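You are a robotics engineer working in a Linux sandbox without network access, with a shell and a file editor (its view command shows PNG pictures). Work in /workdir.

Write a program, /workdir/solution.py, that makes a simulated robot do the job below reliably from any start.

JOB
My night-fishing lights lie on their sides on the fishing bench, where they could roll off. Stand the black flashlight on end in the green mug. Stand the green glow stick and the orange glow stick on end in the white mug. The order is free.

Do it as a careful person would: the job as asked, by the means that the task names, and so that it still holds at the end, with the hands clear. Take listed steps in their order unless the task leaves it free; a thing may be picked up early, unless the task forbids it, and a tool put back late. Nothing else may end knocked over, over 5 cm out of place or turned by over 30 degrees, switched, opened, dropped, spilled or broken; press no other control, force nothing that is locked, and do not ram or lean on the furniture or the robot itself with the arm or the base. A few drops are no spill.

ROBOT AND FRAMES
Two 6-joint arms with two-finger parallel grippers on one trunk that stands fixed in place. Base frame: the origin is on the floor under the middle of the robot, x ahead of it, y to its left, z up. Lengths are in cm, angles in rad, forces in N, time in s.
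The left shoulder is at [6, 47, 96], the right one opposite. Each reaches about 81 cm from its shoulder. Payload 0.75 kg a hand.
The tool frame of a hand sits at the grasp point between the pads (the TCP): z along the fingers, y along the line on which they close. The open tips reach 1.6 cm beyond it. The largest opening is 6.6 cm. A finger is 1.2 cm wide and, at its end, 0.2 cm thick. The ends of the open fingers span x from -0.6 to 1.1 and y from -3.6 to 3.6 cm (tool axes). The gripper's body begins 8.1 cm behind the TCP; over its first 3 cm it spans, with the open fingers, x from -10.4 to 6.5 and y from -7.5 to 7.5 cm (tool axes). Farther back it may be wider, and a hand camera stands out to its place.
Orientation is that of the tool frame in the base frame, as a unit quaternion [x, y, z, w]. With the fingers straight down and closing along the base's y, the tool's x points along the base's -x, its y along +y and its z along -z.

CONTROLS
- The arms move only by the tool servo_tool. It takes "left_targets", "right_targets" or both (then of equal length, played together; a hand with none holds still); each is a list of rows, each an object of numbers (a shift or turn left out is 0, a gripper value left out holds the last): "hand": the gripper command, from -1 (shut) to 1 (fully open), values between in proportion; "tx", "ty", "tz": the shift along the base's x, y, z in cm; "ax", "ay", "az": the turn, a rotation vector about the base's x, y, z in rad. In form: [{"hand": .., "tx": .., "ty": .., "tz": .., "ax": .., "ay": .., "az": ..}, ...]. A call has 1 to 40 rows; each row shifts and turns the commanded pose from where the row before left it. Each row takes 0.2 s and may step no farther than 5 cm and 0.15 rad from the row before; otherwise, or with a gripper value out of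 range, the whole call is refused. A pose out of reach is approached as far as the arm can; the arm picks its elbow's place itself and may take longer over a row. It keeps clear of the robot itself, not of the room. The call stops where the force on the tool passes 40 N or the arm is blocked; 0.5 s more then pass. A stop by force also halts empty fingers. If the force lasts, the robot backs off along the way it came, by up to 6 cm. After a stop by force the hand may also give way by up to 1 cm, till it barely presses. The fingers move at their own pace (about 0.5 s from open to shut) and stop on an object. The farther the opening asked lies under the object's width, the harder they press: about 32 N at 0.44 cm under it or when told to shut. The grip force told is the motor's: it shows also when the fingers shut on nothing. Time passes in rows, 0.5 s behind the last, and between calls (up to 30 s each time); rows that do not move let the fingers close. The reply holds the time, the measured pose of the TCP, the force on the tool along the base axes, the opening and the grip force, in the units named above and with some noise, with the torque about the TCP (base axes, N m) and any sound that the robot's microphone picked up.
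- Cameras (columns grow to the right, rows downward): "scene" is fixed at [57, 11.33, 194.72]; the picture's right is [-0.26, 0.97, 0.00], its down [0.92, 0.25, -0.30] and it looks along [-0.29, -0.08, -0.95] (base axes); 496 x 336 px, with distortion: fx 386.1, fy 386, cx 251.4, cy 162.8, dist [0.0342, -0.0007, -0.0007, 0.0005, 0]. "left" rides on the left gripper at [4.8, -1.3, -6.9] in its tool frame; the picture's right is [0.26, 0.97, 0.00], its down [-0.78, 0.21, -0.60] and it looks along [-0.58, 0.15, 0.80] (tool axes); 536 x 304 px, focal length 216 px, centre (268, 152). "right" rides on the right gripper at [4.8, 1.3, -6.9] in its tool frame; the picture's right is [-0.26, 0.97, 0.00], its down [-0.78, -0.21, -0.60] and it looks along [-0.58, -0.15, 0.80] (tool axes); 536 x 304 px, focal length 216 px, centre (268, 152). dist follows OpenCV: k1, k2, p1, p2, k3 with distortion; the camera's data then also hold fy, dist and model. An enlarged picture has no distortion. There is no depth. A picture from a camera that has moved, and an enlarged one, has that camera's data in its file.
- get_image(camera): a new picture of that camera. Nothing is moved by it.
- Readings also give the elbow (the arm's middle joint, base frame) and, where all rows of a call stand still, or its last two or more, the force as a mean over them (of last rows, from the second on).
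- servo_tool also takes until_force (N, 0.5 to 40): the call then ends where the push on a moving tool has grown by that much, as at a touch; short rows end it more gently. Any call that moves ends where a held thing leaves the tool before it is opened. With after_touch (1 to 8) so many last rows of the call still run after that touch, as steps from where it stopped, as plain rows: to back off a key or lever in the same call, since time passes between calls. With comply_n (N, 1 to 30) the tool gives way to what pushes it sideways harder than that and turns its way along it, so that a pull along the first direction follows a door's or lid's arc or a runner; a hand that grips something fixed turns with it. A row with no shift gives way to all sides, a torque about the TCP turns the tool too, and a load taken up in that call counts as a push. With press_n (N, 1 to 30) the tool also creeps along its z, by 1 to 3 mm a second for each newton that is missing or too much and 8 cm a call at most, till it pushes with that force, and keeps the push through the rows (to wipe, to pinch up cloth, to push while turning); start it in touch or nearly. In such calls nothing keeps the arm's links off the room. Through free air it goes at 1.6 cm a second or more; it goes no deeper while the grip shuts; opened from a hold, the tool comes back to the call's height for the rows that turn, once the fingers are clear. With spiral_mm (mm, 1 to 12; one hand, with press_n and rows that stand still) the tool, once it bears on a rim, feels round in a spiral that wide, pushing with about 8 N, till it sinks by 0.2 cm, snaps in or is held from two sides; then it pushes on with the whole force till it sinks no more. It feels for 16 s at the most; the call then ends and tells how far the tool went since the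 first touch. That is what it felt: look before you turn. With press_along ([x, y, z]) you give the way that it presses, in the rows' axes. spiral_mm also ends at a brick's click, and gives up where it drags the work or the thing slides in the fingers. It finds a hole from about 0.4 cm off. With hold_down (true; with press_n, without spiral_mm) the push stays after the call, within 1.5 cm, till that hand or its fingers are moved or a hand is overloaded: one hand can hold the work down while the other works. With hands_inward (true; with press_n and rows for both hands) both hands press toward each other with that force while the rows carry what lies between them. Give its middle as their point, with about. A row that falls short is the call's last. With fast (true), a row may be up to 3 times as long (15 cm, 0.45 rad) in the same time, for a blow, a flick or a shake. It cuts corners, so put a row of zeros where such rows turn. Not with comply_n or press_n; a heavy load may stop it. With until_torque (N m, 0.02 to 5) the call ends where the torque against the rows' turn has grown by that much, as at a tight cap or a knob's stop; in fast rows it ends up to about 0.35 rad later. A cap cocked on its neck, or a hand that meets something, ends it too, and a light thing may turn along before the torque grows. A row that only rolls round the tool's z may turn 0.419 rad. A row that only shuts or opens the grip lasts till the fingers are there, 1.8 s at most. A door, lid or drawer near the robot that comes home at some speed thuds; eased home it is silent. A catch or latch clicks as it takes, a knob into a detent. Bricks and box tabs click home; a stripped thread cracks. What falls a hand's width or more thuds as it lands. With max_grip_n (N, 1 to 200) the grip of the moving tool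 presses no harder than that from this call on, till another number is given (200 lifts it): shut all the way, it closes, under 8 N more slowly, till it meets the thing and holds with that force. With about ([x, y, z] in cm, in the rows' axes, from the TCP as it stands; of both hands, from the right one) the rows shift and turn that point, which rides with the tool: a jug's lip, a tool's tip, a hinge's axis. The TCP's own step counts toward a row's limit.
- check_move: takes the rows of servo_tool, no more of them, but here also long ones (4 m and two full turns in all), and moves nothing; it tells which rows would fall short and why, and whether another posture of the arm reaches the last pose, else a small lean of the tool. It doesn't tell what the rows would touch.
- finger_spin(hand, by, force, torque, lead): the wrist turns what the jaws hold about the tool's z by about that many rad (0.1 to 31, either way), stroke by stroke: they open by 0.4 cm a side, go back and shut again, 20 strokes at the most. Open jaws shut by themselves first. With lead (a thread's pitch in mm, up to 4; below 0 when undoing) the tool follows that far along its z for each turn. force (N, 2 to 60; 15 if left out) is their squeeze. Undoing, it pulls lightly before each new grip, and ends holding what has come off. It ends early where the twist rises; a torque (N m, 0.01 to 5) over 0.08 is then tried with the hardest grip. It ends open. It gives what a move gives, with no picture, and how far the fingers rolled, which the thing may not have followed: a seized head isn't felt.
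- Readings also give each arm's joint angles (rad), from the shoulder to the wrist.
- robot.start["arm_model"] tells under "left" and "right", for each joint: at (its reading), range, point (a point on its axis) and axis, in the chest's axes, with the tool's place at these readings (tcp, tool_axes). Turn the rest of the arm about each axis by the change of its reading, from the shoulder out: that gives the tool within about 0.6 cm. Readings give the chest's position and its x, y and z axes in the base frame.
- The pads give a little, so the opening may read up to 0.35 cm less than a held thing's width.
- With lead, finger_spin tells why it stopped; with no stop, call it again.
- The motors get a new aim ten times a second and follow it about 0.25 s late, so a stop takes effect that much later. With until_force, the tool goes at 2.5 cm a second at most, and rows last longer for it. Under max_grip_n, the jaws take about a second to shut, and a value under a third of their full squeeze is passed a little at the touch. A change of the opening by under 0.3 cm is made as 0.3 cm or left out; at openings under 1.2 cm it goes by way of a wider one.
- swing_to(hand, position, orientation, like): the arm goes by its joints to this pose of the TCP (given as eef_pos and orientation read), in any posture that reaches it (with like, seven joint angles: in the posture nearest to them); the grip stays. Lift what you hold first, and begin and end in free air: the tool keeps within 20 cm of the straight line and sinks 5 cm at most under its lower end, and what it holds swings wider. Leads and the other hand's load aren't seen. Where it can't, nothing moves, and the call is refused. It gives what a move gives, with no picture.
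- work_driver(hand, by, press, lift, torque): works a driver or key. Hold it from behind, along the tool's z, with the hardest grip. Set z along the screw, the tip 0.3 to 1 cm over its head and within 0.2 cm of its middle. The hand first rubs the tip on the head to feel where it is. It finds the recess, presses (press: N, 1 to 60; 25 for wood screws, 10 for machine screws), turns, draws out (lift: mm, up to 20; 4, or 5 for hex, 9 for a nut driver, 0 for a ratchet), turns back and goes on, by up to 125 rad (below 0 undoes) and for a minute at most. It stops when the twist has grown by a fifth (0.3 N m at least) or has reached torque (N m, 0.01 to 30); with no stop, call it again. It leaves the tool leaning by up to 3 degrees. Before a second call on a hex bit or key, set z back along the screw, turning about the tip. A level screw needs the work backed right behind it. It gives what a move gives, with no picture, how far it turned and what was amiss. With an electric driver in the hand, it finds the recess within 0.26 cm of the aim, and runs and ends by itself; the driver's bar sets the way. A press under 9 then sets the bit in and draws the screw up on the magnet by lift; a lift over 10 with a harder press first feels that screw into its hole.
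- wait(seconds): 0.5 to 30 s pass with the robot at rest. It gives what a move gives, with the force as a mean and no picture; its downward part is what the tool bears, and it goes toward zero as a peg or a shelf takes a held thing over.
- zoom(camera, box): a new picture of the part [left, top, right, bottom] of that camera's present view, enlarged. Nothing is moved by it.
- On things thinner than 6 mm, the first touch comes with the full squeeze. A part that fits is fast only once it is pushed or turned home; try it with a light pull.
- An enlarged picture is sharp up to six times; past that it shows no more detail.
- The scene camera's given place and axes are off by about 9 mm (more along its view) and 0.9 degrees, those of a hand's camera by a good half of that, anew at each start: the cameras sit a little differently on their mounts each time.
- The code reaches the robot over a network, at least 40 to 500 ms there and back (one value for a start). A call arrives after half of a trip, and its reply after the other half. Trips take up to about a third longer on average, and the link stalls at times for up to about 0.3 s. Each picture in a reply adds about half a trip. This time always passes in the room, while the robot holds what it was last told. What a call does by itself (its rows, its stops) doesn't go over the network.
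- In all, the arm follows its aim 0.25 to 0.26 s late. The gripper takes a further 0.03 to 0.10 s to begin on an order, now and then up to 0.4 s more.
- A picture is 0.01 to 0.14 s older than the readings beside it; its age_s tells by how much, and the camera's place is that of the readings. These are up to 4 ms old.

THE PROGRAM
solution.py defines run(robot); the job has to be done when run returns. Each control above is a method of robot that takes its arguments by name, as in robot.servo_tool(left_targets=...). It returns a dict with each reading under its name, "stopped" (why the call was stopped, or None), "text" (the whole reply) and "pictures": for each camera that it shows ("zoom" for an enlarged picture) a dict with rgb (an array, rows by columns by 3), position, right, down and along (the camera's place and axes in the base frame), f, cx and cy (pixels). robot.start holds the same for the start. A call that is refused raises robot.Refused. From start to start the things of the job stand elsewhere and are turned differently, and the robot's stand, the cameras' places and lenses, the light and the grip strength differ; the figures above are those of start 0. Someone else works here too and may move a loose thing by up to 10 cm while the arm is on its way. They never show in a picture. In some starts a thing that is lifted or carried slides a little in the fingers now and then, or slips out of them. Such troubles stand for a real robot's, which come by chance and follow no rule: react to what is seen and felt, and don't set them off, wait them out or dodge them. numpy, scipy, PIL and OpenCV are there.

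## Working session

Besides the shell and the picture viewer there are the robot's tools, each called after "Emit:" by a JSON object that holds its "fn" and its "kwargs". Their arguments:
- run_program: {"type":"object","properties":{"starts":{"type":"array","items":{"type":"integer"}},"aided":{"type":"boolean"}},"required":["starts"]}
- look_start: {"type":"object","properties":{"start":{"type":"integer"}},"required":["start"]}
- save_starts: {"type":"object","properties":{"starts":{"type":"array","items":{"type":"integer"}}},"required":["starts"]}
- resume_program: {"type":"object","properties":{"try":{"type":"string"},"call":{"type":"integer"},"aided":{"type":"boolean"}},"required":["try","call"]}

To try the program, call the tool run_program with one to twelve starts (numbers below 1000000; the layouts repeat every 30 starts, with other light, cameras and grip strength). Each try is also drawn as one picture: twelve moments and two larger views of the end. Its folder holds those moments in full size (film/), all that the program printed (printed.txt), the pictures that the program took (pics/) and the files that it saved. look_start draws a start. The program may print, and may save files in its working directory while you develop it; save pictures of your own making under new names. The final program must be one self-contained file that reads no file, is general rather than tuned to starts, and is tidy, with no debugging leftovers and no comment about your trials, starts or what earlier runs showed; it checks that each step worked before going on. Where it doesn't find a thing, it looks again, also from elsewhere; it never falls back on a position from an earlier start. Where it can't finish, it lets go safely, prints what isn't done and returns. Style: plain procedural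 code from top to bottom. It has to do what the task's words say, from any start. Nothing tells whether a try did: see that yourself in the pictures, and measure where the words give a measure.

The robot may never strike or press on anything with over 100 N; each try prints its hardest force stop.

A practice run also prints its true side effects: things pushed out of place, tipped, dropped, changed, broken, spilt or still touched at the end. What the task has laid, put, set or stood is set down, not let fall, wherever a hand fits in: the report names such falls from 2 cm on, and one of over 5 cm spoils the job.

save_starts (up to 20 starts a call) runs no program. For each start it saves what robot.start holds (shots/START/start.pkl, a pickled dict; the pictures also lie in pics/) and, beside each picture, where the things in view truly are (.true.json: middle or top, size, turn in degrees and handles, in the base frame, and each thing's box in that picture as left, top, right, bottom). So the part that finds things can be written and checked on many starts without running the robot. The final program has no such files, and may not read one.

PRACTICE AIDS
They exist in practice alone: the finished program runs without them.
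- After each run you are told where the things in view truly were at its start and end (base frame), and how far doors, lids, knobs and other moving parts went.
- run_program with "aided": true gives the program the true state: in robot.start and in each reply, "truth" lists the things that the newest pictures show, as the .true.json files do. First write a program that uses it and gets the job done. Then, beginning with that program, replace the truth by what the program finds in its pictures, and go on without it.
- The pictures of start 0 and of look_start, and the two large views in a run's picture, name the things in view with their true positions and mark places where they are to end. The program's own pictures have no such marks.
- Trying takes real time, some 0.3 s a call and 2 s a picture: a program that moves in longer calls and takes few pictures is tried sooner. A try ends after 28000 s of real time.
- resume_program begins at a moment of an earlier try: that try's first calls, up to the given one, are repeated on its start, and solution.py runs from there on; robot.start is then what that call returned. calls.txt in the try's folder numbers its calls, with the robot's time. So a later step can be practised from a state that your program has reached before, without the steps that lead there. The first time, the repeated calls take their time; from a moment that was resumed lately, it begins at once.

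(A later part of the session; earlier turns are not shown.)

```bash
cd /workdir && cat src/f_job.py
```

```text
# ---------------------------------------------------------------- the job

def is_holding(arm):
    """Tell from the fingers' width whether the light is still between them."""
    if arm["held"] and abs(arm["width"] - (1.85 * LIGHTS[arm["held"][0]]["radius"] - 0.1)) > 0.55:
        print(f"The {arm['held'][0]} is not in the fingers.")
        arm["held"] = None
    return arm["held"] is not None


def see_lying(robot, arm, plan, light, reach):
    """Find the light ahead of the fingers, within reach of where it was; gives its pose or None."""
    name, view = plan["name"], hand_view(robot, arm)
    pose, share, quality = fit_light(view, name, name, nearby(light, reach, 0.1), [1, 1, 0.4 + 0.4 * reach], 0.15, 14)
    pose = laid_level(pose, plan["inset"] - LIGHTS[name]["length"] / 2)
    moved = (chain(pose, plan["grip"])[0] - chain(light, plan["grip"])[0]) @ light[1]
    near = abs(moved[1]) < reach + 0.8 and np.linalg.norm(moved) < 4
    return pose if share > 0.3 and quality > 0.45 and near else None


def top_unmoved(view, name, pose):
    """Tell whether the top of a held light still shows where it was."""
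    points, outward, cue = silhouette(view, pose, light_corners(name), name)
    top = points[:, 2] < 0.1 - LIGHTS[name]["length"] / 2
    offset, strength, visible = find_edges(view, pose, (points[top], outward[top], cue), 6)
    return np.sum((strength > 0.3) & (abs(offset) < 3)) >= 0.4 * visible.sum()


def fit_held(view, name, before):
    """Fit a held light in the tool frame, taking the least slide that explains the picture; or give None."""
    def fit(guesses, bonus):
        pose, share, quality = fit_light(view, name, name, guesses, [0.3, 0.12, 0.3], [0.025, 0.04], 12)
        return share + quality + bonus - 0.4 * (not top_unmoved(view, name, pose)), quality, pose

    fits, pivot = [fit([before], 0.15)], place(inverse(before), TIP) * UP
    for angle in np.arange(-0.84, 0.4, 0.12) if fits[0][1] < 0.8 else ():
        position, rotation = chain(before, chain((pivot, turn(angle * before[1][1])), (-pivot, np.eye(3))))
        guesses = [(position + along * rotation[:, 2] + depth * np.cross([0, 1, 0], rotation[:, 2]), rotation)
                   for along in range(-3, 3) for depth in (-0.5, 0, 0.5)]
        fits.append(fit(guesses, -0.4 * abs(angle)))
    _, quality, pose = max(fits, key=lambda fit: fit[0])
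    return pose if quality > 0.45 else None


def see_held(robot, arm, over_wood=False):
    """Find how the light sits in the fingers now; gives the view, with the light masked, and whether it did.

    The flashlight's foot can't be told from a dark background, so unless it is over wood only its top is checked.
    """
    (name, before), view = arm["held"], hand_view(robot, arm)
    from_tool = dict(view, pose=arm["mount"])
    if name == "flashlight" and not over_wood:
        pose = before if top_unmoved(from_tool, name, before) else None
    else:
        pose = fit_held(from_tool, name, before)
    arm.update(held=(name, pose or before), view=view)
    hide(view, place(chain(tool_pose(arm), arm["held"][1]), light_corners(name, 0.1)))
    return view, pose is not None


def grasp(robot, arm, name, tool):
    """Feel down to a grip with the fingers close beside the light, and shut them; higher if they catch on the bench."""
    width = 2 * LIGHTS[name]["radius"]
    opening = min(arm["width"], width + RELEASE)
    set_fingers(robot, arm, opening)
    touch_down(robot, arm, tool, LIGHTS[name]["dip"], tool[1] @ WAY_IN)
    for _ in range(3):
        if set_fingers(robot, arm, 0) and arm["width"] < width + 0.2:
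            return
        set_fingers(robot, arm, opening)
        follow(robot, arm, [raised(tool_pose(arm), 0.3)])
    set_fingers(robot, arm, 0)


def take(robot, world, arm, plan):
    """Grip a lying light and lift it; tells whether it sits well in the fingers."""
    name, light = plan["name"], plan["light"]
    world["tried"].append((name, arm["hand"], plan["slant"]))
    set_fingers(robot, arm, plan["opening"])
    if not swing(robot, world, arm, plan["start"]):
        return False
    for back, reach in zip(STATIONS[1:] + (0.9,), (2.5, 1.5, 1.0)):
        light = see_lying(robot, arm, plan, light, reach)
        if light is None:
            print(f"The {name} is not where it was.")
            world["vacant"].append(plan["light"][0])
            return False
        tool = chain(light, plan["grip"])
        if not go_to(robot, arm, station(tool, back), 0.15 + 0.06 * back):
            print(f"The hand was held up on its way to the {name}.")
            return False
    grasp(robot, arm, name, tool)
    tool, arm["held"] = (tool_pose(arm)[0], tool[1]), (name, inverse(plan["grip"]))
    if is_holding(arm):
        del world["things"][name]
        arm["taken"] = tool, (tool[0] + plan["lift"], tool[1])
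        follow(robot, arm, [raised(tool, 1.5), arm["taken"][1]], 1.5)
    if not is_holding(arm):
        return False
    see_held(robot, arm)
    depth, _, along = place(inverse(arm["held"][1]), TIP)
    return depth > -0.6 * LIGHTS[name]["radius"] and along > 0.7 - LIGHTS[name]["length"] / 2


def foot_of(tool, held):
    return place(chain(tool, held[1]), UP * LIGHTS[held[0]]["length"] / 2)


def release_pose(world, arm):
    """The tool pose, nearest to its present heading, that stands the held light in its mug.

    It is raised as far as is needed for the opening fingers to stay off the rim.
    """
    name, in_hand = arm["held"]
    offset, down = stand_spot(world, name)
    centre = world["things"][LIGHTS[name]["mug"]][0]
    facing = chain(tool_pose(arm), in_hand)[1][:, 0]
    light = upright(centre + offset - UP * (MUG_RIM - MUG_FLOOR), down, name, np.arctan2(facing[1], facing[0]))
    tool = chain(light, inverse(in_hand))
    fingers = np.vstack([finger_corners(side, arm["width"] + RELEASE, back)
                         for side in (-1, 1) for back in np.arange(-4, 1.6, 0.2)])
    fingers = place(tool, fingers) - centre
    over_rim = fingers[np.hypot(fingers[:, 0], fingers[:, 1]) > MUG_BORE - 0.3]
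    return raised(tool, max(0.0, 0.1 - over_rim[:, 2].min()))


def plan_looks(world, arm, hover):
    """Postures near the one over the mug that show the mug past the fingers and the held light against wood."""
    hand, name, looks = arm["hand"], arm["held"][0], []
    position, rotation, _ = arm_pose(hand, hover)
    ahead = unit(rotation[:, 2] * [1, 1, 0])
    aside, rim = np.cross(UP, ahead), world["things"][LIGHTS[name]["mug"]][0] + ring(MUG_RADIUS + 1.0)
    for back, side, rise, bow in itertools.product((0, 4, 8, 12), range(-12, 13, 4), (1, 5), (0, 0.25, 0.5)):
        tool = position - back * ahead + side * aside + rise * UP, turn(bow * aside) @ rotation
        camera, foot, joints = chain(tool, arm["mount"]), foot_of(tool, arm["held"]), joints_for(hand, [tool])
        seen = np.mean(sample(arm["view"]["hidden"], project(dict(arm["view"], pose=camera), rim), 1.0) == 0)
        backdrop = camera[0] + (foot - camera[0]) * (BENCH + 1 - camera[0][2]) / (foot[2] - camera[0][2])
        plain = min(gap_to_things(world, backdrop[None])[0], min(backdrop[0], foot[0]) - world["clutter"]["edge"] - 2)
        if headroom(joints) > 0.08 and clearance(world, hand, joints, arm["width"], arm["held"])[0] > 2:
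            score = min(seen, 0.9) + 0.08 * min(plain, 2) - 0.01 * (np.hypot(back, side) + rise) - 0.1 * bow
            score += min(headroom(joints), 0.28)
            looks.append((score, joints[0]))
    return [joints for _, joints in sorted(looks, key=lambda look: -look[0])]


def swing_to_first(robot, world, arm, goals):
    """Carry the held light to the first of some postures that it can get to."""
    return any(is_holding(arm) and swing(robot, world, arm, goal) for goal in goals[:4]) and is_holding(arm)


def find_hovers(world, arm):
    """The postures from which the held light can go into its mug; at a pinch, ones nearer to the joints' limits."""
    return (plan_stands(world, arm["hand"], arm["held"], posture(arm))
            or plan_stands(world, arm["hand"], arm["held"], posture(arm), -0.04))


def find_mug_from_aside(robot, world, arm):
    """Carry the held light to where the hand sees its mug, from more sides if need be; gives its place or None."""
    hovers, eyes = find_hovers(world, arm), []
    while hovers and len(eyes) < 3:
        looks = [joints for joints in plan_looks(world, arm, hovers[0])
                 if all(np.linalg.norm(arm_pose(arm["hand"], joints)[0] - eye) > 9 for eye in eyes)]
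        if not swing_to_first(robot, world, arm, looks):
            break
        eyes.append(tool_pose(arm)[0])
        centre = locate_mug(arm, see_held(robot, arm, True)[0], world, LIGHTS[arm["held"][0]]["mug"], 14)
        if centre is not None:
            return centre
    return None


def view_from_above(robot, world, arm):
    """The scene camera's view of a held stick, shifted so that the stick is where the hand has it; or None."""
    name, tool = arm["held"][0], tool_pose(arm)
    light, steps = chain(tool, arm["held"][1]), np.arange(-3, 3.1, 0.5)
    view = enlarge(robot, world, world["view"], light[0] - 4 * UP)
    guesses = [(light[0] + shift, light[1]) for shift in itertools.product(steps, steps, [0])]
    seen, share, _ = fit_light(view, name, name, guesses, [0.6, 0.6, 0.1], 0.025, 8)
    foot = UP * LIGHTS[name]["length"] / 2
    view["pose"] = view["pose"][0] + place(light, foot) - place(seen, foot), view["pose"][1]
    hide(view, place(light, light_corners(name, 0.2)))
    for ball in hand_balls(arm["hand"], arm["width"]):
        hide(view, place(tool, ball[:3]) + ring(ball[3], 12))
    return view if share > 0.3 else None


def mug_below(robot, world, arm, view, reach, outside):
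    """Find the mug under the held light; gives its place or None.

    The fingers that hold a stick hide most of the mug from the hand, so the view from above is tried first.
    """
    name = arm["held"][0]
    mug, fits = world["things"][LIGHTS[name]["mug"]], []
    above = view_from_above(robot, world, arm) if outside and name != "flashlight" else None
    for source in ([above] if above else []) + [view]:
        fits.append(fit_mug_below(source, mug, reach))
        if fits[-1][1] > 0.15 and fits[-1][2] > 0.55:
            return fits[-1][0][0]
    pose, share, quality = max(fits, key=lambda fit: fit[1])
    return pose[0] if share > 0.12 and quality > 0.45 else None


def lower_into_mug(robot, world, arm):
    """Lower the held light into the mug below it, looking at both on the way; tells whether it got down."""
    name = arm["held"][0]
    mug, heights, reach = LIGHTS[name]["mug"], list(HEIGHTS), 4.5
    for _ in range(len(HEIGHTS) + 3):
        foot = foot_of(tool_pose(arm), arm["held"])
        outside = foot[2] > MUG_RIM - 1
        view, known = see_held(robot, arm)
        risen = foot_of(tool_pose(arm), arm["held"])[2] - foot[2]
        if (outside and not known) or (not outside and risen > 1.2):
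            print(f"The {name} has slid in the fingers.")
            return False
        centre = mug_below(robot, world, arm, view, reach, outside)
        if centre is not None:
            carry_along(world, mug, centre)
        elif outside:
            print(f"The {mug} doesn't show below the {name}.")
            return False
        tool, reach = release_pose(world, arm), 1.2
        off = foot_of(tool_pose(arm), arm["held"]) - foot_of(tool, arm["held"])
        astray = np.linalg.norm(off[:2])
        if astray > 5 or np.linalg.norm(turn_vector(tool[1] @ tool_pose(arm)[1].T)) > 0.3:
            return False
        height = off[2] if astray > (2.0 if heights[0] == HEIGHTS[0] else 0.9) else heights.pop(0)
        if not (go_to(robot, arm, raised(tool, height)) and is_holding(arm)):
            print(f"The {name} did not get into the {mug}.")
            return False
        if not heights:
            touch_down(robot, arm, tool, LIGHTS[name]["sink"])
            return True
    return False


def stand(robot, world, arm):
    """Carry the held light to its mug and stand it in there; tells whether it was seen standing."""
    name, tried = arm["held"][0], []
    for _ in range(4):
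        centre = find_mug_from_aside(robot, world, arm)
        if centre is not None:
            carry_along(world, LIGHTS[name]["mug"], centre)
        elif len(tried) > 1 or not is_holding(arm):
            return False
        hovers = find_hovers(world, arm)
        hovers.sort(key=lambda joints: sum(abs(joints - other).max() < 0.25 for other in tried))
        if not swing_to_first(robot, world, arm, hovers):
            return False
        tried.append(posture(arm))
        if lower_into_mug(robot, world, arm):
            let_go(robot, arm)
            world["placed"].append(name)
            return note_if_standing(arm, hand_view(robot, arm), world, name)
        if is_holding(arm):
            depth = MUG_RIM - foot_of(tool_pose(arm), arm["held"])[2]
            follow(robot, arm, [raised(tool_pose(arm), max(0.5, depth + 3))], 1.0)
        if not is_holding(arm):
            return False
    return False


def let_go(robot, arm):
    """Open the fingers a little and draw them back from what they held."""
    set_fingers(robot, arm, arm["width"] + RELEASE)
    arm["held"] = None
    follow(robot, arm, [backed(tool_pose(arm), 5)], 0.8)
    set_fingers(robot, arm, FULL_OPENING)


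def lay_down(robot, world, arm):
    """Lay the held light where it is easy to take up again, else where it was taken, else straight down."""
    lays = itertools.islice(plan_lays(world, arm["hand"], arm["held"], arm["taken"][0][0]), 6)
    for tool, above in [(tool, raised(tool, LIFT)) for tool in lays] + [arm["taken"]]:
        if is_holding(arm) and swing(robot, world, arm, joints_for(arm["hand"], [above])[0]):
            break
    else:
        tool = tool_pose(arm)
    if is_holding(arm):
        height = place(chain(tool, arm["held"][1]), light_corners(arm["held"][0]))[:, 2].min() - BENCH
        tool = raised(tool, max(0.0, -height - 0.3))
        go_to(robot, arm, raised(tool, 1.2))
        touch_down(robot, arm, tool, 0.75 + max(0.0, height))
        let_go(robot, arm)


def withdraw(robot, world, arm):
    """Bring an empty hand back from wherever it stopped."""
    position, rotation = tool_pose(arm)
    if position[2] < MUG_RIM:
        set_fingers(robot, arm, arm["width"] + RELEASE)
        follow(robot, arm, [backed((position, rotation), min(12, (position[2] - MUG_RIM - 2) / rotation[2, 2]))], 1.5)
    park(robot, world, arm)
    set_fingers(robot, arm, FULL_OPENING)


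def run(robot):
    arms = {hand: make_arm(robot, hand) for hand in SIDE}
    world = dict(things={}, placed=[], standing=[], tried=[], vacant=[], slack=0.0, scene_shift=np.zeros(3))
    for hand, arm in arms.items():
        calibrate_mount(make_view(robot.start["pictures"][hand]), arm)
        follow(robot, arm, [park_pose(hand)], 4)
    calibrated, idle = False, 0
    for _ in range(ROUNDS):
        survey(robot, world)
        calibrated = calibrated or calibrate_scene(robot, world, arms)
        search_by_hand(robot, world, arms)
        plan = plan_next(world)
        idle = 0 if plan else idle + 1
        if len(world["standing"]) == len(LIGHTS) or idle == 3:
            break
        if plan is not None:
            arm = arms[plan["hand"]]
            if take(robot, world, arm, plan) and plan["direct"]:
                stand(robot, world, arm)
            if is_holding(arm):
                lay_down(robot, world, arm)
            withdraw(robot, world, arm)
    for name, light in LIGHTS.items():
        if name in world["standing"]:
            print(f"The {name} stands in the {light['mug']}.")
        else:
            print(f"Not done: the {name} does not stand in the {light['mug']}.")
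```

```bash
cd /workdir && cat src/c_plan.py
```

```text
# ---------------------------------------------------------------- arm model and planning

def spin(axis, angles):
    return turn(np.multiply.outer(angles, np.eye(3)[axis]))


def shoulder(hand):
    return np.array([6.0, -47.0 * SIDE[hand], 96.0])


def arm_pose(hand, joints):
    """Tool position, tool rotation and forearm direction for joint angles (one set or many)."""
    q = np.moveaxis(joints, -1, 0)
    base = spin(2, SIDE[hand] * q[0])
    forearm = base @ spin(1, q[1] + q[2])
    tool = forearm @ spin(2, SIDE[hand] * q[3]) @ spin(1, q[4]) @ spin(2, SIDE[hand] * q[5])
    elbow = shoulder(hand) + UPPER_ARM * (base @ spin(1, q[1] + UPPER_ARM_BEND))[..., 2]
    return elbow + FOREARM * forearm[..., 2] + HAND_LENGTH * tool[..., 2], tool, forearm[..., 2]


def joints_for(hand, poses):
    """Joint angles for tool poses; a pose out of reach gives the stretched arm."""
    position, tool = (np.array([pose[k] for pose in poses]) for k in (0, 1))
    x, y, z = (position - HAND_LENGTH * tool[..., 2] - shoulder(hand)).T
    cosine = (x * x + y * y + z * z - UPPER_ARM ** 2 - FOREARM ** 2) / (2 * UPPER_ARM * FOREARM)
    elbow = np.arccos(np.clip(cosine, -1, 1))
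    pitch = np.arctan2(np.hypot(x, y), z) - np.arctan2(FOREARM * np.sin(elbow), UPPER_ARM + FOREARM * np.cos(elbow))
    yaw = np.arctan2(y, x)
    wrist = (spin(2, yaw) @ spin(1, pitch + elbow)).transpose(0, 2, 1) @ tool
    return np.column_stack([
        SIDE[hand] * yaw, pitch - UPPER_ARM_BEND, elbow + UPPER_ARM_BEND,
        SIDE[hand] * np.arctan2(wrist[:, 1, 2], wrist[:, 0, 2]), np.arccos(np.clip(wrist[:, 2, 2], -1, 1)),
        SIDE[hand] * np.arctan2(wrist[:, 2, 1], -wrist[:, 2, 0])])


def park_pose(hand):
    return np.array([30.0, -47.0 * SIDE[hand], 116.0]), np.diag([-1.0, 1.0, -1.0])


def park_posture(hand):
    return joints_for(hand, [park_pose(hand)])[0]


def headroom(joints):
    """The least distance to a joint's limit over a run of postures; negative if the run breaks.

    The elbow is to stay farther from its stretched end than the other joints from theirs.
    """
    if len(joints) > 1 and abs(np.diff(joints, axis=0)).max() > 1.2:
        return -1.0
    return min(((joints - JOINT_LOW) * [1, 1, 0.45, 1, 1, 1]).min(), (JOINT_HIGH - joints).min())


def hand_balls(hand, opening):
    """Balls (x, y, z, radius) in the tool frame that cover the hand; the first four are the fingertips."""
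    finger = [(0.25, 0.3, 1.1, 0.55), (0.15, 0.6, -0.2, 0.85)]
    for x, y, z, r in (0.6, 1.0, -1.9, 1.1), (1.1, 1.4, -4.2, 1.5), (0.9, 1.5, -6.7, 1.6):
        finger += [(-x, y, z, r), (x, y, z, r)]
    balls = [(x, side * (opening / 2 + y), z, r) for x, y, z, r in finger for side in (-1, 1)]
    balls += [(x, y, -9.5, 1.8) for x in (-1.9, 1.5) for y in np.linspace(-6.1, 6.1, 7)]
    balls += [(5.6, 1.5 * SIDE[hand], -8.4, 1.3), (-5, 0, -11.5, 2.2), (-9, -0.6, -12, 3), (-9, 0.6, -12, 3)]
    return np.array(balls + [(0, 0, z, 3.4) for z in (-13, -16.5, -20)])


def light_balls(name, pose):
    light = LIGHTS[name]
    centres = place(pose, np.outer(np.linspace(-1, 1, 9), UP) * (light["length"] - light["radius"]) / 2)
    return np.column_stack([centres, np.full(9, light["radius"])])


def box_gap(*excess):
    """Signed distance to a box, given how far a point lies beyond each pair of its sides."""
    excess = np.stack(np.broadcast_arrays(*excess))
    return np.linalg.norm(np.maximum(excess, 0), axis=0) + np.minimum(excess.max(0), 0)


def gap_to_things(world, points, skip=()):
    """Distance from points to the nearest thing on the bench; the world's slack is added for loose things."""
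    height, gap = points[..., 2], np.inf
    for name, pose in world["things"].items():
        if name in skip:
            continue
        x, y, z = np.moveaxis(place(inverse(pose), points), -1, 0)
        if name in MUGS:
            gap = np.minimum(gap, box_gap(np.hypot(x, y) - MUG_RADIUS, height - MUG_RIM))
            gap = np.minimum(gap, box_gap(abs(x - 5.5) - 2.2, abs(y) - 0.8, height - MUG_RIM + 0.5))
        else:
            light = LIGHTS[name]
            gap = np.minimum(gap, box_gap(np.hypot(x, y) - light["radius"], abs(z) - light["length"] / 2))
    return np.minimum(gap + world["slack"], gap_to_clutter(world["clutter"], points, 2 * world["slack"]))


def gap_to_clutter(clutter, points, slack):
    """Distance from points to the other things, which are known only by the wood that they hide."""
    def on_map(kind, height, of):
        eye = clutter["eye"]
        ground = eye + (of - eye) * (eye[2] - CLUTTER_PLANE) / (eye[2] - height)
        cells = (ground - clutter["origin"])[..., :2] / CLUTTER_CELL
        return map_coordinates(clutter[kind], np.moveaxis(cells, -1, 0), order=1, mode="nearest")

    height = points[..., 2]
    beside = np.minimum(on_map("tall", CLUTTER_PLANE, points), on_map("tall", BENCH + 10, points))
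    behind = 0.8 * on_map("tall", np.minimum(height, BENCH + 40)[..., None], points)
    tall = box_gap(np.maximum(beside, behind), height - BENCH - 27)
    return np.minimum(tall, box_gap(on_map("low", CLUTTER_PLANE, points) + slack, height - BENCH - 3))


def clearance(world, hand, joints, opening, held=None, skip=()):
    """For each posture, the least gap from the arm, and the (name, pose in the tool) it holds, to the room."""
    position, tool, forearm = arm_pose(hand, joints)
    balls = hand_balls(hand, opening)
    near_bench = np.arange(len(balls)) < 4
    if held:
        balls = np.vstack([balls, light_balls(*held)])
        near_bench = np.r_[near_bench, np.ones(9, bool)]
    centres = position[:, None] + balls[:, :3] @ tool.transpose(0, 2, 1)
    arm = (position - HAND_LENGTH * tool[..., 2])[:, None] - np.array([[5], [11], [17], [23]]) * forearm[:, None]
    centres, radii = np.concatenate([centres, arm], 1), np.r_[balls[:, 3], [3.3] * 4]
    over_bench = np.where(np.r_[near_bench, [False] * 4], np.inf, centres[..., 2] - BENCH)
    return (np.minimum(gap_to_things(world, centres, skip), over_bench) - radii).min(1)


def swing_shapes(hand, first, last, held, part):
    """Runs of postures from one to another: direct and arched ones first, then ones that bulge every way.

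    What is held is kept on a straight line where that can be done.
    """
    middle, hump = held[1][0] if held else np.zeros(3), abs(np.sin(np.pi * part)) ** 0.7
    for straight, arch, pace in itertools.product((True, False) if held else (False,), (0, 3, 6, 10, 15), (1, 2, 0.5)):
        share = np.hstack([np.tile(part, 3), np.tile(1 - (1 - part ** max(pace, 1)) ** max(1 / pace, 1), 3)])
        position, tool, _ = arm_pose(hand, first + (last - first) * share)
        line = position + tool @ middle
        line = line[0] + part * (line[-1] - line[0]) if straight else line
        yield joints_for(hand, list(zip(line - tool @ middle + arch * hump * UP, tool)))
    for bulge in sorted(np.random.default_rng(0).normal(0, 0.3, (200, 6)), key=np.linalg.norm):
        yield first + (last - first) * part + bulge * hump


def plan_swing(world, hand, first, last, opening, held=None):
    """A run of postures from one to another that keeps clear of the things and over the bench; or None."""
    skip = held[:1] if held else ()
    part = np.linspace(0, 1, int(abs(last - first).max() / 0.08) + 10)[:, None]
    ends = clearance(world, hand, np.array([first, last]), opening, held, skip)
    wanted = np.minimum(2.5, np.minimum(ends[0] + 8 * part[:, 0], ends[1] + 8 * (1 - part[:, 0])) - 0.5)
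    room = min(0.0, headroom(first[None]), headroom(last[None])) - 0.02
    for joints in swing_shapes(hand, first, last, held, part):
        position = arm_pose(hand, joints)[0]
        nearest, _, lowest = position.min(0) - position[[0, -1]].min(0)
        if (headroom(joints) > room and abs(np.diff(joints, axis=0)).max() < 0.3 and nearest > -5 and lowest > -2.5
                and (clearance(world, hand, joints, opening, held, skip) >= wanted).all()):
            return joints
    return None


def rating(room, gap):
    """How comfortable a move is, from its joint headroom and its gap to the things around."""
    return 8 * min(room, 0.25) + 1.5 * min(gap, 2.0) if room > 0.06 and gap > 0.8 else -np.inf


def plan_grips(world, name, pose, insets, slants):
    """The possible ways to take a lying light, the best first."""
    opening, plans = LIGHTS[name]["opening"] - world["slack"], []
    for hand, end, inset, slant, roll in itertools.product(SIDE, (0, np.pi), insets, slants, ROLLS):
        light = (pose[0], turn(end * UP) @ pose[1])
        grip = grip_pose(name, slant, inset, roll)
        tool = chain(light, grip)
        way_in = joints_for(hand, [station(tool, back) for back in (STATIONS[0], 10.5, 7, 4.5, 2, 0)])
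        if headroom(way_in) <= 0.06:
            continue
        gap = (clearance(world, hand, way_in, opening, skip=[name]) - [1.5, 0.8, 0.4, 0, 0, 0]).min()
        cost = 0.15 * list(slants).index(slant) + 0.3 * insets.index(inset) + 6 * roll ** 2
        cost += 0.4 * world["tried"].count((name, hand, slant))
        for draw_back in (0.0, 0.5, 1.0) if gap > 0.8 else ():
            lift = [raised(backed(tool, part * draw_back / tool[1][2, 2] * -1), part * (1 - draw_back))
                    for part in np.linspace(0, LIFT, 6)]
            way_out = joints_for(hand, lift)
            gap_out = clearance(world, hand, way_out, opening, (name, inverse(grip)), [name]).min()
            score = rating(min(headroom(way_in), headroom(way_out)), min(gap, gap_out + 0.5))
            if score > -np.inf:
                plans.append(dict(name=name, hand=hand, light=light, grip=grip, slant=slant, inset=inset,
                                  opening=opening, start=way_in[0], lift=lift[-1][0] - tool[0], lifted=way_out[-1],
                                  score=score - cost - 0.8 * draw_back))
    return sorted(plans, key=lambda plan: -plan["score"])


def plan_lifts(world, grip):
    """Variants of a grip that lift the light over free wood and back from the bench's edge, the best first."""
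    name, hand, tool = grip["name"], grip["hand"], chain(grip["light"], grip["grip"])
    parts, balls, plans = np.linspace(0.2, 1, 5), light_balls(name, grip["light"])[:, :3], []
    for aside in itertools.product((0, 3, 6, 9), (0, -3, 3, -6, 6), [0]):
        shifts = np.outer(parts, grip["lift"] + aside)
        way = joints_for(hand, [(tool[0] + shift, tool[1]) for shift in shifts])
        gaps = clearance(world, hand, way, grip["opening"], (name, inverse(grip["grip"])), [name])
        if not any(aside) or (headroom(way) > 0.15 and (gaps > 1 + 1.5 * parts).all()):
            below = balls + shifts[:, None] * [1, 1, 0]
            near_edge = np.maximum(world["clutter"]["edge"] + 15 - below[..., 0].mean(1), 0)
            near_things = np.maximum(4 - gap_to_things(world, below, [name]).min(1), 0)
            risk = np.mean(parts * (near_edge + 1.5 * near_things)) + 0.05 * np.linalg.norm(aside)
            plans.append((risk, dict(grip, lift=shifts[-1], lifted=way[-1])))
    return [plan for _, plan in sorted(plans, key=lambda plan: plan[0])]


def stand_spot(world, name):
    """Where a light's foot goes, from the mug's middle, and the way down along it.

    The sticks share their mug, so each goes to one side of it and leans a little outward.
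    """
    mug = LIGHTS[name]["mug"]
    if name == "flashlight":
        return np.zeros(3), -UP
    sides = ring(1.0, 24)
    others = [light_balls(other, world["things"][other])[:, :3] - world["things"][mug][0]
              for other in world["standing"] if LIGHTS[other]["mug"] == mug]
    side = sides[0]
    if others:
        gaps = apart(1.7 * sides[:, None], np.vstack(others))
        side = sides[np.argmax(gaps.min(1) + 0.2 * gaps.mean(1))]
    return 1.5 * side, -unit(UP + 0.06 * side)


def plan_stands(world, hand, held, posture, margin=0.04):
    """The postures from which a held light can be lowered into its mug, the best first."""
    name, in_hand = held
    mug, width, plans = LIGHTS[name]["mug"], 2 * LIGHTS[name]["radius"] + 1, []
    offset, down = stand_spot(world, name)
    foot = world["things"][mug][0] + offset - UP * (MUG_RIM - MUG_FLOOR)
    for heading, hover in itertools.product(np.arange(-2.6, 2.61, 0.13), (12.0, 17.0)):
        tool = chain(upright(foot, down, name, heading), inverse(in_hand))
        way_in = joints_for(hand, [raised(tool, height) for height in (hover, 8, 4, 0)] + [backed(tool, 5)])
        if headroom(way_in) - margin > 0.06:
            gap = clearance(world, hand, way_in, width, skip=[name, mug]).min() + 0.3
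            score = rating(headroom(way_in) - margin, gap) - 0.05 * hover - 0.25 * abs(way_in[0] - posture).max()
            if score > -np.inf and clearance(world, hand, way_in[:1], width, held, [name])[0] > 1.8:
                plans.append((score, way_in[0]))
    return [joints for _, joints in sorted(plans, key=lambda plan: -plan[0])]


def plan_direct(world, name):
    """The best way to take a lying light from where it is straight to its mug, or None."""
    light, failed = LIGHTS[name], []
    for grip in plan_grips(world, name, world["things"][name], light["insets"], light["slants"]):
        hand, held = grip["hand"], (name, inverse(grip["grip"]))
        kind = hand, grip["slant"], grip["light"][1][0, 2] > 0
        if failed.count(kind) >= 2:
            continue
        stands = plan_stands(world, hand, held, grip["lifted"])[:3]
        if stands and plan_swing(world, hand, park_posture(hand), grip["start"], grip["opening"]) is not None:
            for plan, goal in itertools.product(plan_lifts(world, grip)[:2] + [grip], stands):
                if plan_swing(world, hand, plan["lifted"], goal, 2 * light["radius"], held) is not None:
                    return dict(plan, direct=True)
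        failed.append(kind)
    return None


def plan_lays(world, hand, held, origin):
    """Tool poses, one after another, that lay a held light on a free spot from which it can go to its mug."""
    name, (position, rotation) = held
    light, edge = LIGHTS[name], world["clutter"]["edge"]
    across = unit(np.cross([0, 1, 0], rotation[:, 2]))
    squared = np.column_stack([across, np.cross(rotation[:, 2], across), rotation[:, 2]])
    grips = ((taker, grip_pose(name, slant, light["insets"][0])) for slant in light["slants"] for taker in SIDE)
    grips = list(itertools.islice(((taker, grip) for taker, grip in grips
                                   if plan_stands(world, taker, (name, inverse(grip)), park_posture(taker))), 3))

    def is_free(hand, tool):
        way = [station(tool, STATIONS[0]), backed(tool, 6), tool, raised(tool, 6), raised(tool, LIFT)]
        way = joints_for(hand, way)
        return headroom(way) > 0.15 and clearance(world, hand, way, light["opening"], skip=[name]).min() > 1.3

    spots = [lying([x, y, BENCH + light["rest"]], heading) for x in np.arange(edge + 4, 60, 2.5)
             for y in np.arange(-42, 42, 3) for heading in np.arange(-2.4, 2.41, 0.4)]
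    axes = np.array([light_balls(name, spot)[:, :3] for spot in spots])
    free = np.minimum(gap_to_things(world, axes, [name]) - light["radius"], axes[..., 0] - edge).min(1)
    order = np.argsort(0.04 * np.linalg.norm(axes[:, 4] - origin, axis=1) - np.minimum(free, 5))
    for roll, index in itertools.product((0.0, -0.35, 0.35), order[free[order] > 2] if grips else ()):
        tool = chain(spots[index], inverse((position, squared @ turn(roll * UP))))
        ends = spots[index], (spots[index][0], turn(np.pi * UP) @ spots[index][1])
        if is_free(hand, tool) and any(is_free(taker, chain(end, grip)) for taker, grip in grips for end in ends):
            yield tool


def plan_relay(world, name):
    """A way to take a light that can't go straight to its mug, so as to lay it somewhere better; or None."""
    pose, failed = world["things"][name], []
    insets = tuple(LIGHTS[name]["length"] * share for share in (0.5, 0.35, 0.2, 0.11))
    for grip in plan_grips(world, name, pose, insets, np.radians([90, 75, 105, 60, 120, 48])):
        hand, held = grip["hand"], (name, inverse(grip["grip"]))
        if (hand, grip["slant"]) in failed:
            continue
        if (plan_swing(world, hand, park_posture(hand), grip["start"], grip["opening"]) is not None
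                and next(plan_lays(dict(world, slack=0.0), hand, held, pose[0]), None) is not None):
            return dict(plan_lifts(world, grip)[0], direct=False)
        failed.append((hand, grip["slant"]))
    return None


def plan_next(world):
    """The plan for the light that is easiest to take now, or None; at a pinch it may brush loose things."""
    names = [name for name, light in LIGHTS.items()
             if name in world["things"] and light["mug"] in world["things"] and name not in world["standing"]]
    for slack, planner in itertools.product((0.0, 0.7, 1.4), (plan_direct, plan_relay)):
        plans = [plan for plan in (planner(dict(world, slack=slack), name) for name in names) if plan]
        if plans:
            return max(plans, key=lambda plan: plan["score"])
    return None
```

```bash
cd /workdir && cat src/d_motion.py src/e_survey.py
```

```text
# ---------------------------------------------------------------- moving the arms

def read_pose(reply, hand):
    return np.array(reply[f"{hand}_eef_pos"], float), Rotation.from_quat(reply[f"{hand}_orientation"]).as_matrix()


def make_arm(robot, hand):
    """An arm's state: its readings, its camera's mount and what is known of its errors.

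    twist turns the tool frame as read into the true one; lead is how far each joint's command is ahead
    within its play; held is the name of the light in the fingers and its pose in the tool frame.
    """
    pose = read_pose(robot.start, hand)
    mount = chain(inverse(pose), camera_pose(robot.start["pictures"][hand]))
    return dict(hand=hand, read=pose, width=robot.start[f"{hand}_width"], given_mount=mount, mount=mount,
                mount_fit=0.5, twist=np.eye(3), play=JOINT_PLAY, lead=np.zeros(6), held=None)


def tool_pose(arm):
    return arm["read"][0], arm["read"][1] @ arm["twist"]


def posture(arm):
    return joints_for(arm["hand"], [tool_pose(arm)])[0]


def steps_between(first, last, step):
    """Equal shifts and turns that lead from one pose to another."""
    shift, swing = last[0] - first[0], turn_vector(last[1] @ first[1].T)
    count = int(max(np.linalg.norm(shift) / step, np.linalg.norm(swing) / 0.13)) + 1
    return [(shift / count, swing / count)] * count


def rows_through(poses, step):
    """The rows that shift and turn the commanded pose through a run of poses."""
    return [dict(zip(("tx", "ty", "tz", "ax", "ay", "az"), np.concatenate(row).tolist()))
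            for first, last in zip(poses, poses[1:]) for row in steps_between(first, last, step)]


def send(robot, arm, rows):
    """Play rows on an arm; tells whether they ran to their end."""
    for first in range(0, len(rows), 40):
        reply = robot.servo_tool(**{f"{arm['hand']}_targets": rows[first:first + 40]})
        arm.update(read=read_pose(reply, arm["hand"]), width=reply[f"{arm['hand']}_width"], stop=reply["stopped"])
        if arm["stop"]:
            return False
    return True


def follow(robot, arm, poses, step=2.5, resumes=6):
    """Lead the tool along straight lines through poses, taking up each joint's play where it turns back."""
    path = [arm["read"]]
    for position, rotation in poses:
        for shift, swing in steps_between(path[-1], (position, rotation @ arm["twist"].T), step):
            path.append((path[-1][0] + shift, turn(swing) @ path[-1][1]))
    joints, leads = joints_for(arm["hand"], path), [arm["lead"]]
    for change in np.diff(joints, axis=0):
        leads.append(np.clip(leads[-1] + 8 * change, -arm["play"], arm["play"]))
    aims = list(zip(*arm_pose(arm["hand"], joints + leads - leads[0])[:2]))
    if not send(robot, arm, rows_through(aims, step + 0.5)):
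        arm["lead"] = np.zeros(6)
        by_friction = "force" in arm["stop"] and posture(arm)[2] < STIFF_ELBOW
        nearest = np.argmin(abs(joints_for(arm["hand"], poses) - posture(arm)).max(1))
        return by_friction and resumes > 0 and follow(robot, arm, poses[nearest:], step, resumes - 1)
    arm["lead"] = leads[-1]
    if abs(joints[-1] - joints[0]).max() < 0.15:
        taken_up = leads[-1] - leads[0] + joints[-1] - joints_for(arm["hand"], [arm["read"]])[0]
        reversed_ = abs(leads[-1] - leads[0]) > 1.6 * arm["play"]
        play = np.clip(0.4 * arm["play"] + 0.3 * abs(taken_up), 0.4 * JOINT_PLAY, 2 * JOINT_PLAY)
        arm["play"] = np.where(reversed_, play, arm["play"])
        arm["lead"] = np.clip(np.where(abs(leads[-1]) > 0.9 * abs(arm["play"]), 2 * leads[-1], leads[0] + taken_up),
                              -arm["play"], arm["play"])
    return True


def ease_off(robot, arm, lag):
    """Take back the part of the command by which it lies beyond the tool, so that nothing is pressed."""
    position, rotation, _ = arm_pose(arm["hand"], joints_for(arm["hand"], [arm["read"]])[0] + arm["lead"])
    send(robot, arm, rows_through([(position + lag, rotation), arm["read"]], 0.5))
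    arm["lead"] = np.zeros(6)


def go_to(robot, arm, pose, tolerance=0.25):
    """Go straight to a pose and correct what is left over; tells whether nothing held the tool up."""
    lag = np.zeros(3)
    for _ in range(3):
        if not follow(robot, arm, [pose], 1.0):
            return False
        miss = pose[0] - arm["read"][0]
        lag += miss
        if np.linalg.norm(lag) > 1.7:
            ease_off(robot, arm, lag)
            return False
        if np.linalg.norm(miss) < tolerance:
            break
    return True


def touch_down(robot, arm, pose, depth, way=-UP):
    """Lower the tool to a pose and on along a way, to a depth or till it stalls behind its command; then ease off."""
    aim, free, least_lag, stalled = pose[0][2], follow(robot, arm, [pose], 0.5), 0.1, False
    while free and aim > pose[0][2] - depth + 0.1 and arm["read"][0][2] - aim < least_lag + (0.4 if stalled else 0.9):
        position, rotation = tool_pose(arm)
        least_lag = min(least_lag, position[2] - aim)
        aim, free = aim - 0.25, follow(robot, arm, [(position - 0.25 * way / way[2], rotation)])
        stalled = position[2] - arm["read"][0][2] < 0.05
    if free:
        ease_off(robot, arm, UP * min(0.0, aim - arm["read"][0][2]))


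def swing(robot, world, arm, goal):
    """Take the arm through free air to a posture."""
    joints = plan_swing(world, arm["hand"], posture(arm), goal, arm["width"], arm["held"])
    return joints is not None and follow(robot, arm, list(zip(*arm_pose(arm["hand"], joints[1:])[:2])))


def set_fingers(robot, arm, opening):
    return send(robot, arm, [{"hand": float(np.clip(2 * opening / FULL_OPENING - 1, -1, 1))}])


def park(robot, world, arm):
    """Take an empty hand to its place out of the scene camera's view, by way of a rise if need be."""
    for _ in range(3):
        if swing(robot, world, arm, park_posture(arm["hand"])):
            break
        follow(robot, arm, [raised(backed(tool_pose(arm), 3), 4)])
    arm["twist"] = np.eye(3)

# ---------------------------------------------------------------- finding the things

def scene_view(robot, world, box=None):
    """A picture from the scene camera, or an enlarged part of it, with the parked hands masked."""
    if box is None:
        view = make_view(robot.get_image(camera="scene")["pictures"]["scene"])
    else:
        view = make_view(robot.zoom(camera="scene", box=box)["pictures"]["zoom"])
    view["pose"] = view["pose"][0] + world["scene_shift"], view["pose"][1]
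    for hand in SIDE:
        outline = np.vstack([ball[:3] + ring(ball[3] + 2, 8) for ball in hand_balls(hand, FULL_OPENING)])
        hide(view, place(park_pose(hand), outline))
    return view


def enlarge(robot, world, view, point):
    size = np.array(view["hidden"].shape[::-1])
    middle = np.clip(project(view, point), size / 8, size * 7 / 8)
    return scene_view(robot, world, np.r_[middle - size / 8, middle + size / 8].round().astype(int).tolist())


def hand_view(robot, arm):
    """A picture from a hand's camera, with the fingers masked."""
    view = make_view(robot.get_image(camera=arm["hand"])["pictures"][arm["hand"]])
    arm["read"] = chain(view["pose"], inverse(arm["given_mount"]))
    if arm["mount_fit"] < 0.85 and arm["width"] > FULL_OPENING - 0.1:
        calibrate_mount(view, arm)
    view["pose"] = chain(tool_pose(arm), arm["mount"])
    for side in (-1, 1):
        root = itertools.product((-3.6, 0.5), side * (arm["width"] / 2 + np.array([0.5, 5.0])), (-5.0, -8.0))
        for part in (finger_corners(side, arm["width"], -5.5), list(root)):
            hide(view, place(tool_pose(arm), part), margin=4)
    return view


def calibrate_mount(view, arm):
    """Find how the camera truly sits on the hand from where the open fingers show."""
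    def outlines(at):
        parts = [silhouette(view, at, finger_corners(side, arm["width"], -2.5), "flashlight", 120) for side in (-1, 1)]
        return [(points[points[:, 2] > -2.2], outward[points[:, 2] > -2.2], cue) for points, outward, cue in parts]

    tool, _, quality = fit_pose(view, outlines, arm["read"], 0.6, 0.01, 28)
    if quality > arm["mount_fit"]:
        arm.update(mount=chain(inverse(tool), view["pose"]), mount_fit=quality)


def note_mug(world, view, centre, taken=()):
    """Tell which mug it is that has its rim there, find its handle and note it; gives its name."""
    green, _, points = overhead(view, "green", MUG_RIM - 2, around(centre, 8), 0.2)
    name = "green mug" if green[apart(points, centre) < 8].mean() > 0.015 else "white mug"
    view = dict(view, hidden=view["hidden"].copy())
    hide(view, centre + mug_corners())
    headings = np.arange(72) * np.pi / 36
    pixels = project(view, centre - 1.5 * UP + np.arange(4.5, 7.4, 0.2)[:, None, None] * level(headings))
    seen = sample(view["hidden"], pixels, 1.0) == 0
    cover = (sample(view["cues"]["cool"], pixels) * seen).sum(0) / (seen.sum(0) + 1)
    score = sum(weight * np.roll(cover, by) for by, weight in ((-5, -1), (-1, 0.5), (0, 1), (1, 0.5), (5, -1)))
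    if name not in taken:
        if name in world["things"]:
            carry_along(world, name, centre)
        world["things"][name] = centre, turn(headings[np.argmax(score)] * UP)
    return name


def known_mugs(world):
    return [name for name in MUGS if name in world["things"]]


def find_mugs(robot, world, view):
    """Find the mugs in the scene camera's view, confirming each in an enlarged picture."""
    fits, noted = [], []
    for guess, score in spot_mugs(view, (bench_edge(view), *BENCH_AREA[1:]), 5):
        pose, share, _ = fit_mug(view, guess, [1, 1, 0.03], 0.01, 3)
        expected = any(np.linalg.norm(pose[0] - world["things"][name][0]) < 4 for name in known_mugs(world))
        fits.append((score + share + 0.3 * expected, pose))
    for score, pose in sorted(fits, key=lambda fit: -fit[0])[:2]:
        if score > 0.92:
            close = enlarge(robot, world, view, pose[0] - 3 * UP)
            noted.append(note_mug(world, close, fit_mug(close, pose, [1, 1, 0.03], 0.01, 6)[0][0], noted))


def carry_along(world, mug, centre):
    """Note a mug's new place, and that of the lights in it."""
    shift = centre - world["things"][mug][0]
    for name in [mug] + [name for name in world["standing"] if LIGHTS[name]["mug"] == mug]:
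        world["things"][name] = world["things"][name][0] + shift, world["things"][name][1]


def name_light(view, pose, cue):
    """Which light a fitted one is, by its colour."""
    if cue == "flashlight":
        return cue
    pixels = project(view, place(pose, np.linspace(-0.8, 0.8, 12)[:, None, None] * light_corners("green stick")))
    return max(("green stick", "orange stick"), key=lambda name: sample(view["cues"][name], pixels).sum())


def wood_around(world, view, name, pose, edge):
    """The share of wood in what shows of the bench round a lying light, past the mugs."""
    light, view = LIGHTS[name], dict(view, hidden=view["hidden"].copy())
    hide(view, place(pose, light_corners(name, 0.5)))
    for mug in known_mugs(world):
        hide(view, world["things"][mug][0] + mug_corners(0.5))
    wood, seen, points = overhead(view, "wood", BENCH + light["rest"], around(pose[0], 10), 0.25)
    _, across, along = np.moveaxis(abs(place(inverse(pose), points)), -1, 0)
    near = (across < light["radius"] + 2) & (along < light["length"] / 2 + 2) & (points[..., 0] > edge + 1.5)
    return wood[near].sum() / (seen[near].sum() + 1)


def find_lying(robot, world, view):
    """Find the lights that lie on the bench, confirming each in an enlarged picture.

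    Places in a mug are passed over, and so are those at which a hand has twice found nothing.
    """
    found, edge = {}, bench_edge(view)
    best = {name: 1.25 if name in world["placed"] else 1.0 for name in LIGHTS}
    for names in (["flashlight"], ["green stick", "orange stick"]):
        kind, cue = names[0], LIGHTS[names[0]]["cue"]
        fits = [fit_light(view, kind, cue, nearby(guess, 1.5, 0.12), [1, 1, 0.03], [0.1, 0.02], 3)
                for guess in spot_lights(view, kind, edge, 5)]
        for guess, share, _ in sorted(fits, key=lambda fit: -fit[1]):
            in_mug = any(apart(guess[0], world["things"][mug][0]) < MUG_RADIUS + 1 for mug in known_mugs(world))
            vacant = sum(apart(guess[0], spot) < 2 for spot in world["vacant"]) >= 2
            if share > 0.35 and not in_mug and not vacant and min(best[name] for name in names) < 1.4:
                close, guesses = enlarge(robot, world, view, guess[0]), nearby(laid_level(guess), 1.2, 0.1)
                pose, share, _ = fit_light(close, kind, cue, guesses, [0.6, 0.6, 0.03], [0.1, 0.02], 8)
                name, evidence = name_light(close, pose, cue), share + light_contrast(close, kind, cue, pose)
                evidence -= 1.5 * max(0.0, 0.85 - wood_around(world, close, kind, pose, edge))
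                if share > 0.45 and evidence > best[name]:
                    found[name], best[name] = laid_level(pose), evidence
    return found


def laid_level(pose, about=0.0):
    """A fitted light turned level about a point of its axis."""
    heading = np.arctan2(pose[1][1, 2], pose[1][0, 2])
    return lying(place(pose, about * UP) - about * level(heading), heading)


def survey(robot, world):
    """Map the bench from the scene camera; the mugs and what stands in them are kept where they don't show."""
    view = world["view"] = scene_view(robot, world)
    find_mugs(robot, world, view)
    found = find_lying(robot, world, view)
    world["standing"] = [name for name in world["standing"] if name not in found]
    world["things"] = {name: world["things"][name] for name in known_mugs(world) + world["standing"]} | found
    world["clutter"] = map_clutter(view, world["things"])


def locate_mug(arm, view, world, name, reach):
    """Find a mug in a hand's view, within reach of where it was; gives the middle of its rim or None.

    As the mug stands upright, its seeming tilt is the hand's error, and is taken out.
    """
    centre = world["things"][name][0]
    others = [world["things"][other][0] for other in known_mugs(world) if other != name]
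    fits = [fit_mug(view, (centre, np.eye(3)), [1, 1, 0.6], 0.05, 16)]
    if fits[0][1] < 0.4 or fits[0][2] < 0.7:
        fits += [fit_mug(view, pose, [1, 1, 0.6], 0.05, 10) for pose, _ in spot_mugs(view, around(centre, reach), 3)]
    fits = [(pose, share, quality) for pose, share, quality in fits
            if share > 0.24 and share * quality > 0.14 and all(np.linalg.norm(pose[0] - other) > 6 for other in others)]
    if not fits:
        return None
    mug = max(fits, key=lambda fit: fit[1] + fit[2])[0]
    fix, (position, rotation) = turn(np.cross(mug[1][:, 2], UP)), tool_pose(arm)
    arm["twist"] = arm["read"][1].T @ fix @ rotation
    view["pose"] = chain(tool_pose(arm), arm["mount"])
    return position + fix @ (mug[0] - position)


def look_down_on(robot, world, arm, point):
    """Take a hand's picture from above a point, or give None where the hand can't get."""
    hand = arm["hand"]
    x, y, _ = point - shoulder(hand)
    headings = 0, np.arctan2(y, x)
    for room, tilt, heading, distance in itertools.product((0.25, 0.05), (0, 0.25, 0.5), headings, (12, 17)):
        rotation = turn(heading * UP) @ turn([0, -tilt, 0]) @ park_pose(hand)[1]
        goal = joints_for(hand, [(np.r_[point[:2], MUG_RIM] - rotation @ [-5, 0, distance], rotation)])
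        if headroom(goal) > room and clearance(world, hand, goal, FULL_OPENING)[0] > 2.5:
            if swing(robot, world, arm, goal[0]):
                return hand_view(robot, arm)
    return None


def nearer_arm(arms, point):
    return arms["left" if point[1] > 0 else "right"]


def calibrate_scene(robot, world, arms):
    """Look at a mug with a hand, and shift the scene camera and its map so that both agree."""
    for name in known_mugs(world):
        arm = nearer_arm(arms, world["things"][name][0])
        view = look_down_on(robot, world, arm, world["things"][name][0])
        centre = None if view is None else locate_mug(arm, view, world, name, 12)
        park(robot, world, arm)
        if centre is not None and np.linalg.norm(centre - world["things"][name][0]) < 6:
            shift = (centre - world["things"][name][0]) * [1, 1, 0]
            world["scene_shift"] = world["scene_shift"] + shift
            world["things"] = {thing: (pose[0] + shift, pose[1]) for thing, pose in world["things"].items()}
            for key, change in ("eye", shift), ("origin", shift), ("edge", shift[0]):
                world["clutter"][key] = world["clutter"][key] + change
            return True
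    return False


def note_if_standing(arm, view, world, name):
    """Look for a light in its mug in a hand's view, and note how it stands there."""
    light = LIGHTS[name]
    centre = locate_mug(arm, view, world, light["mug"], 6)
    if centre is not None:
        carry_along(world, light["mug"], centre)
    centre = world["things"][light["mug"]][0]
    spots = np.vstack([np.zeros((1, 3)), ring(0.5, 6), ring(1, 12)]) * (MUG_BORE - light["radius"])
    depth = UP * (MUG_RIM - MUG_FLOOR)
    guesses = [upright(centre - depth + foot, unit(foot - top - depth), name) for foot in spots for top in spots]
    cue = "shade" if name == "flashlight" else name
    pose, _, quality = fit_light(view, name, cue, guesses, [0.7, 0.7, 0.3], 0.1, 12)
    inside = apart(pose[0], centre) < MUG_BORE and pose[1][2, 2] < -0.8
    top = project(view, place(pose, np.outer(np.linspace(-0.5, -0.17, 12) * light["length"], UP)))
    seen = sample(view["hidden"], top, 1.0) == 0
    if inside and quality > 0.3 and np.sum(sample(view["cues"][name], top) * seen) > 0.5 * max(seen.sum(), 5):
        world["things"][name] = pose
        world["standing"].append(name)
    return name in world["standing"]


def note_missing(view, world):
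    """Look on the bench in a hand's view for the things whose place isn't known, and note them."""
    edge = world["clutter"]["edge"]
    if len(known_mugs(world)) < len(MUGS):
        for guess, _ in spot_mugs(view, (edge, *BENCH_AREA[1:]), 3):
            pose, share, quality = fit_mug(view, guess, [1, 1, 0.3], 0.03, 10)
            if share > 0.4 and quality > 0.5:
                note_mug(world, view, np.r_[pose[0][:2], MUG_RIM], known_mugs(world))
    for name in LIGHTS:
        for guess in spot_lights(view, name, edge, 3) if name not in world["things"] else ():
            pose, share, _ = fit_light(view, name, name, nearby(guess, 1.5, 0.12), [1, 1, 0.5], [0.1, 0.05], 8)
            if share > 0.5 and share + light_contrast(view, name, name, pose) > 1.1:
                position, rotation = laid_level(pose)
                world["things"].setdefault(name, (np.r_[position[:2], guess[0][2]], rotation))


def search_by_hand(robot, world, arms):
    """Look with the hands for what the scene camera doesn't show: along the bench, then in the mugs.

    A light that was put into its mug is looked for there before it is believed to be elsewhere.
    """
    for y in (-35, -15, 12, 30):
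        if len(world["things"]) < len(MUGS) + len(LIGHTS):
            point = np.array([world["clutter"]["edge"] + 10, y, BENCH])
            arm = nearer_arm(arms, point)
            view = look_down_on(robot, world, arm, point)
            if view is not None:
                note_missing(view, world)
            park(robot, world, arm)
            world["clutter"] = map_clutter(scene_view(robot, world), world["things"])
    for name, light in LIGHTS.items():
        doubtful = name not in world["things"] or name in world["placed"]
        if doubtful and name not in world["standing"] and light["mug"] in world["things"]:
            point = world["things"][light["mug"]][0]
            arm = nearer_arm(arms, point)
            view = look_down_on(robot, world, arm, point)
            if view is not None:
                note_if_standing(arm, view, world, name)
            park(robot, world, arm)
```

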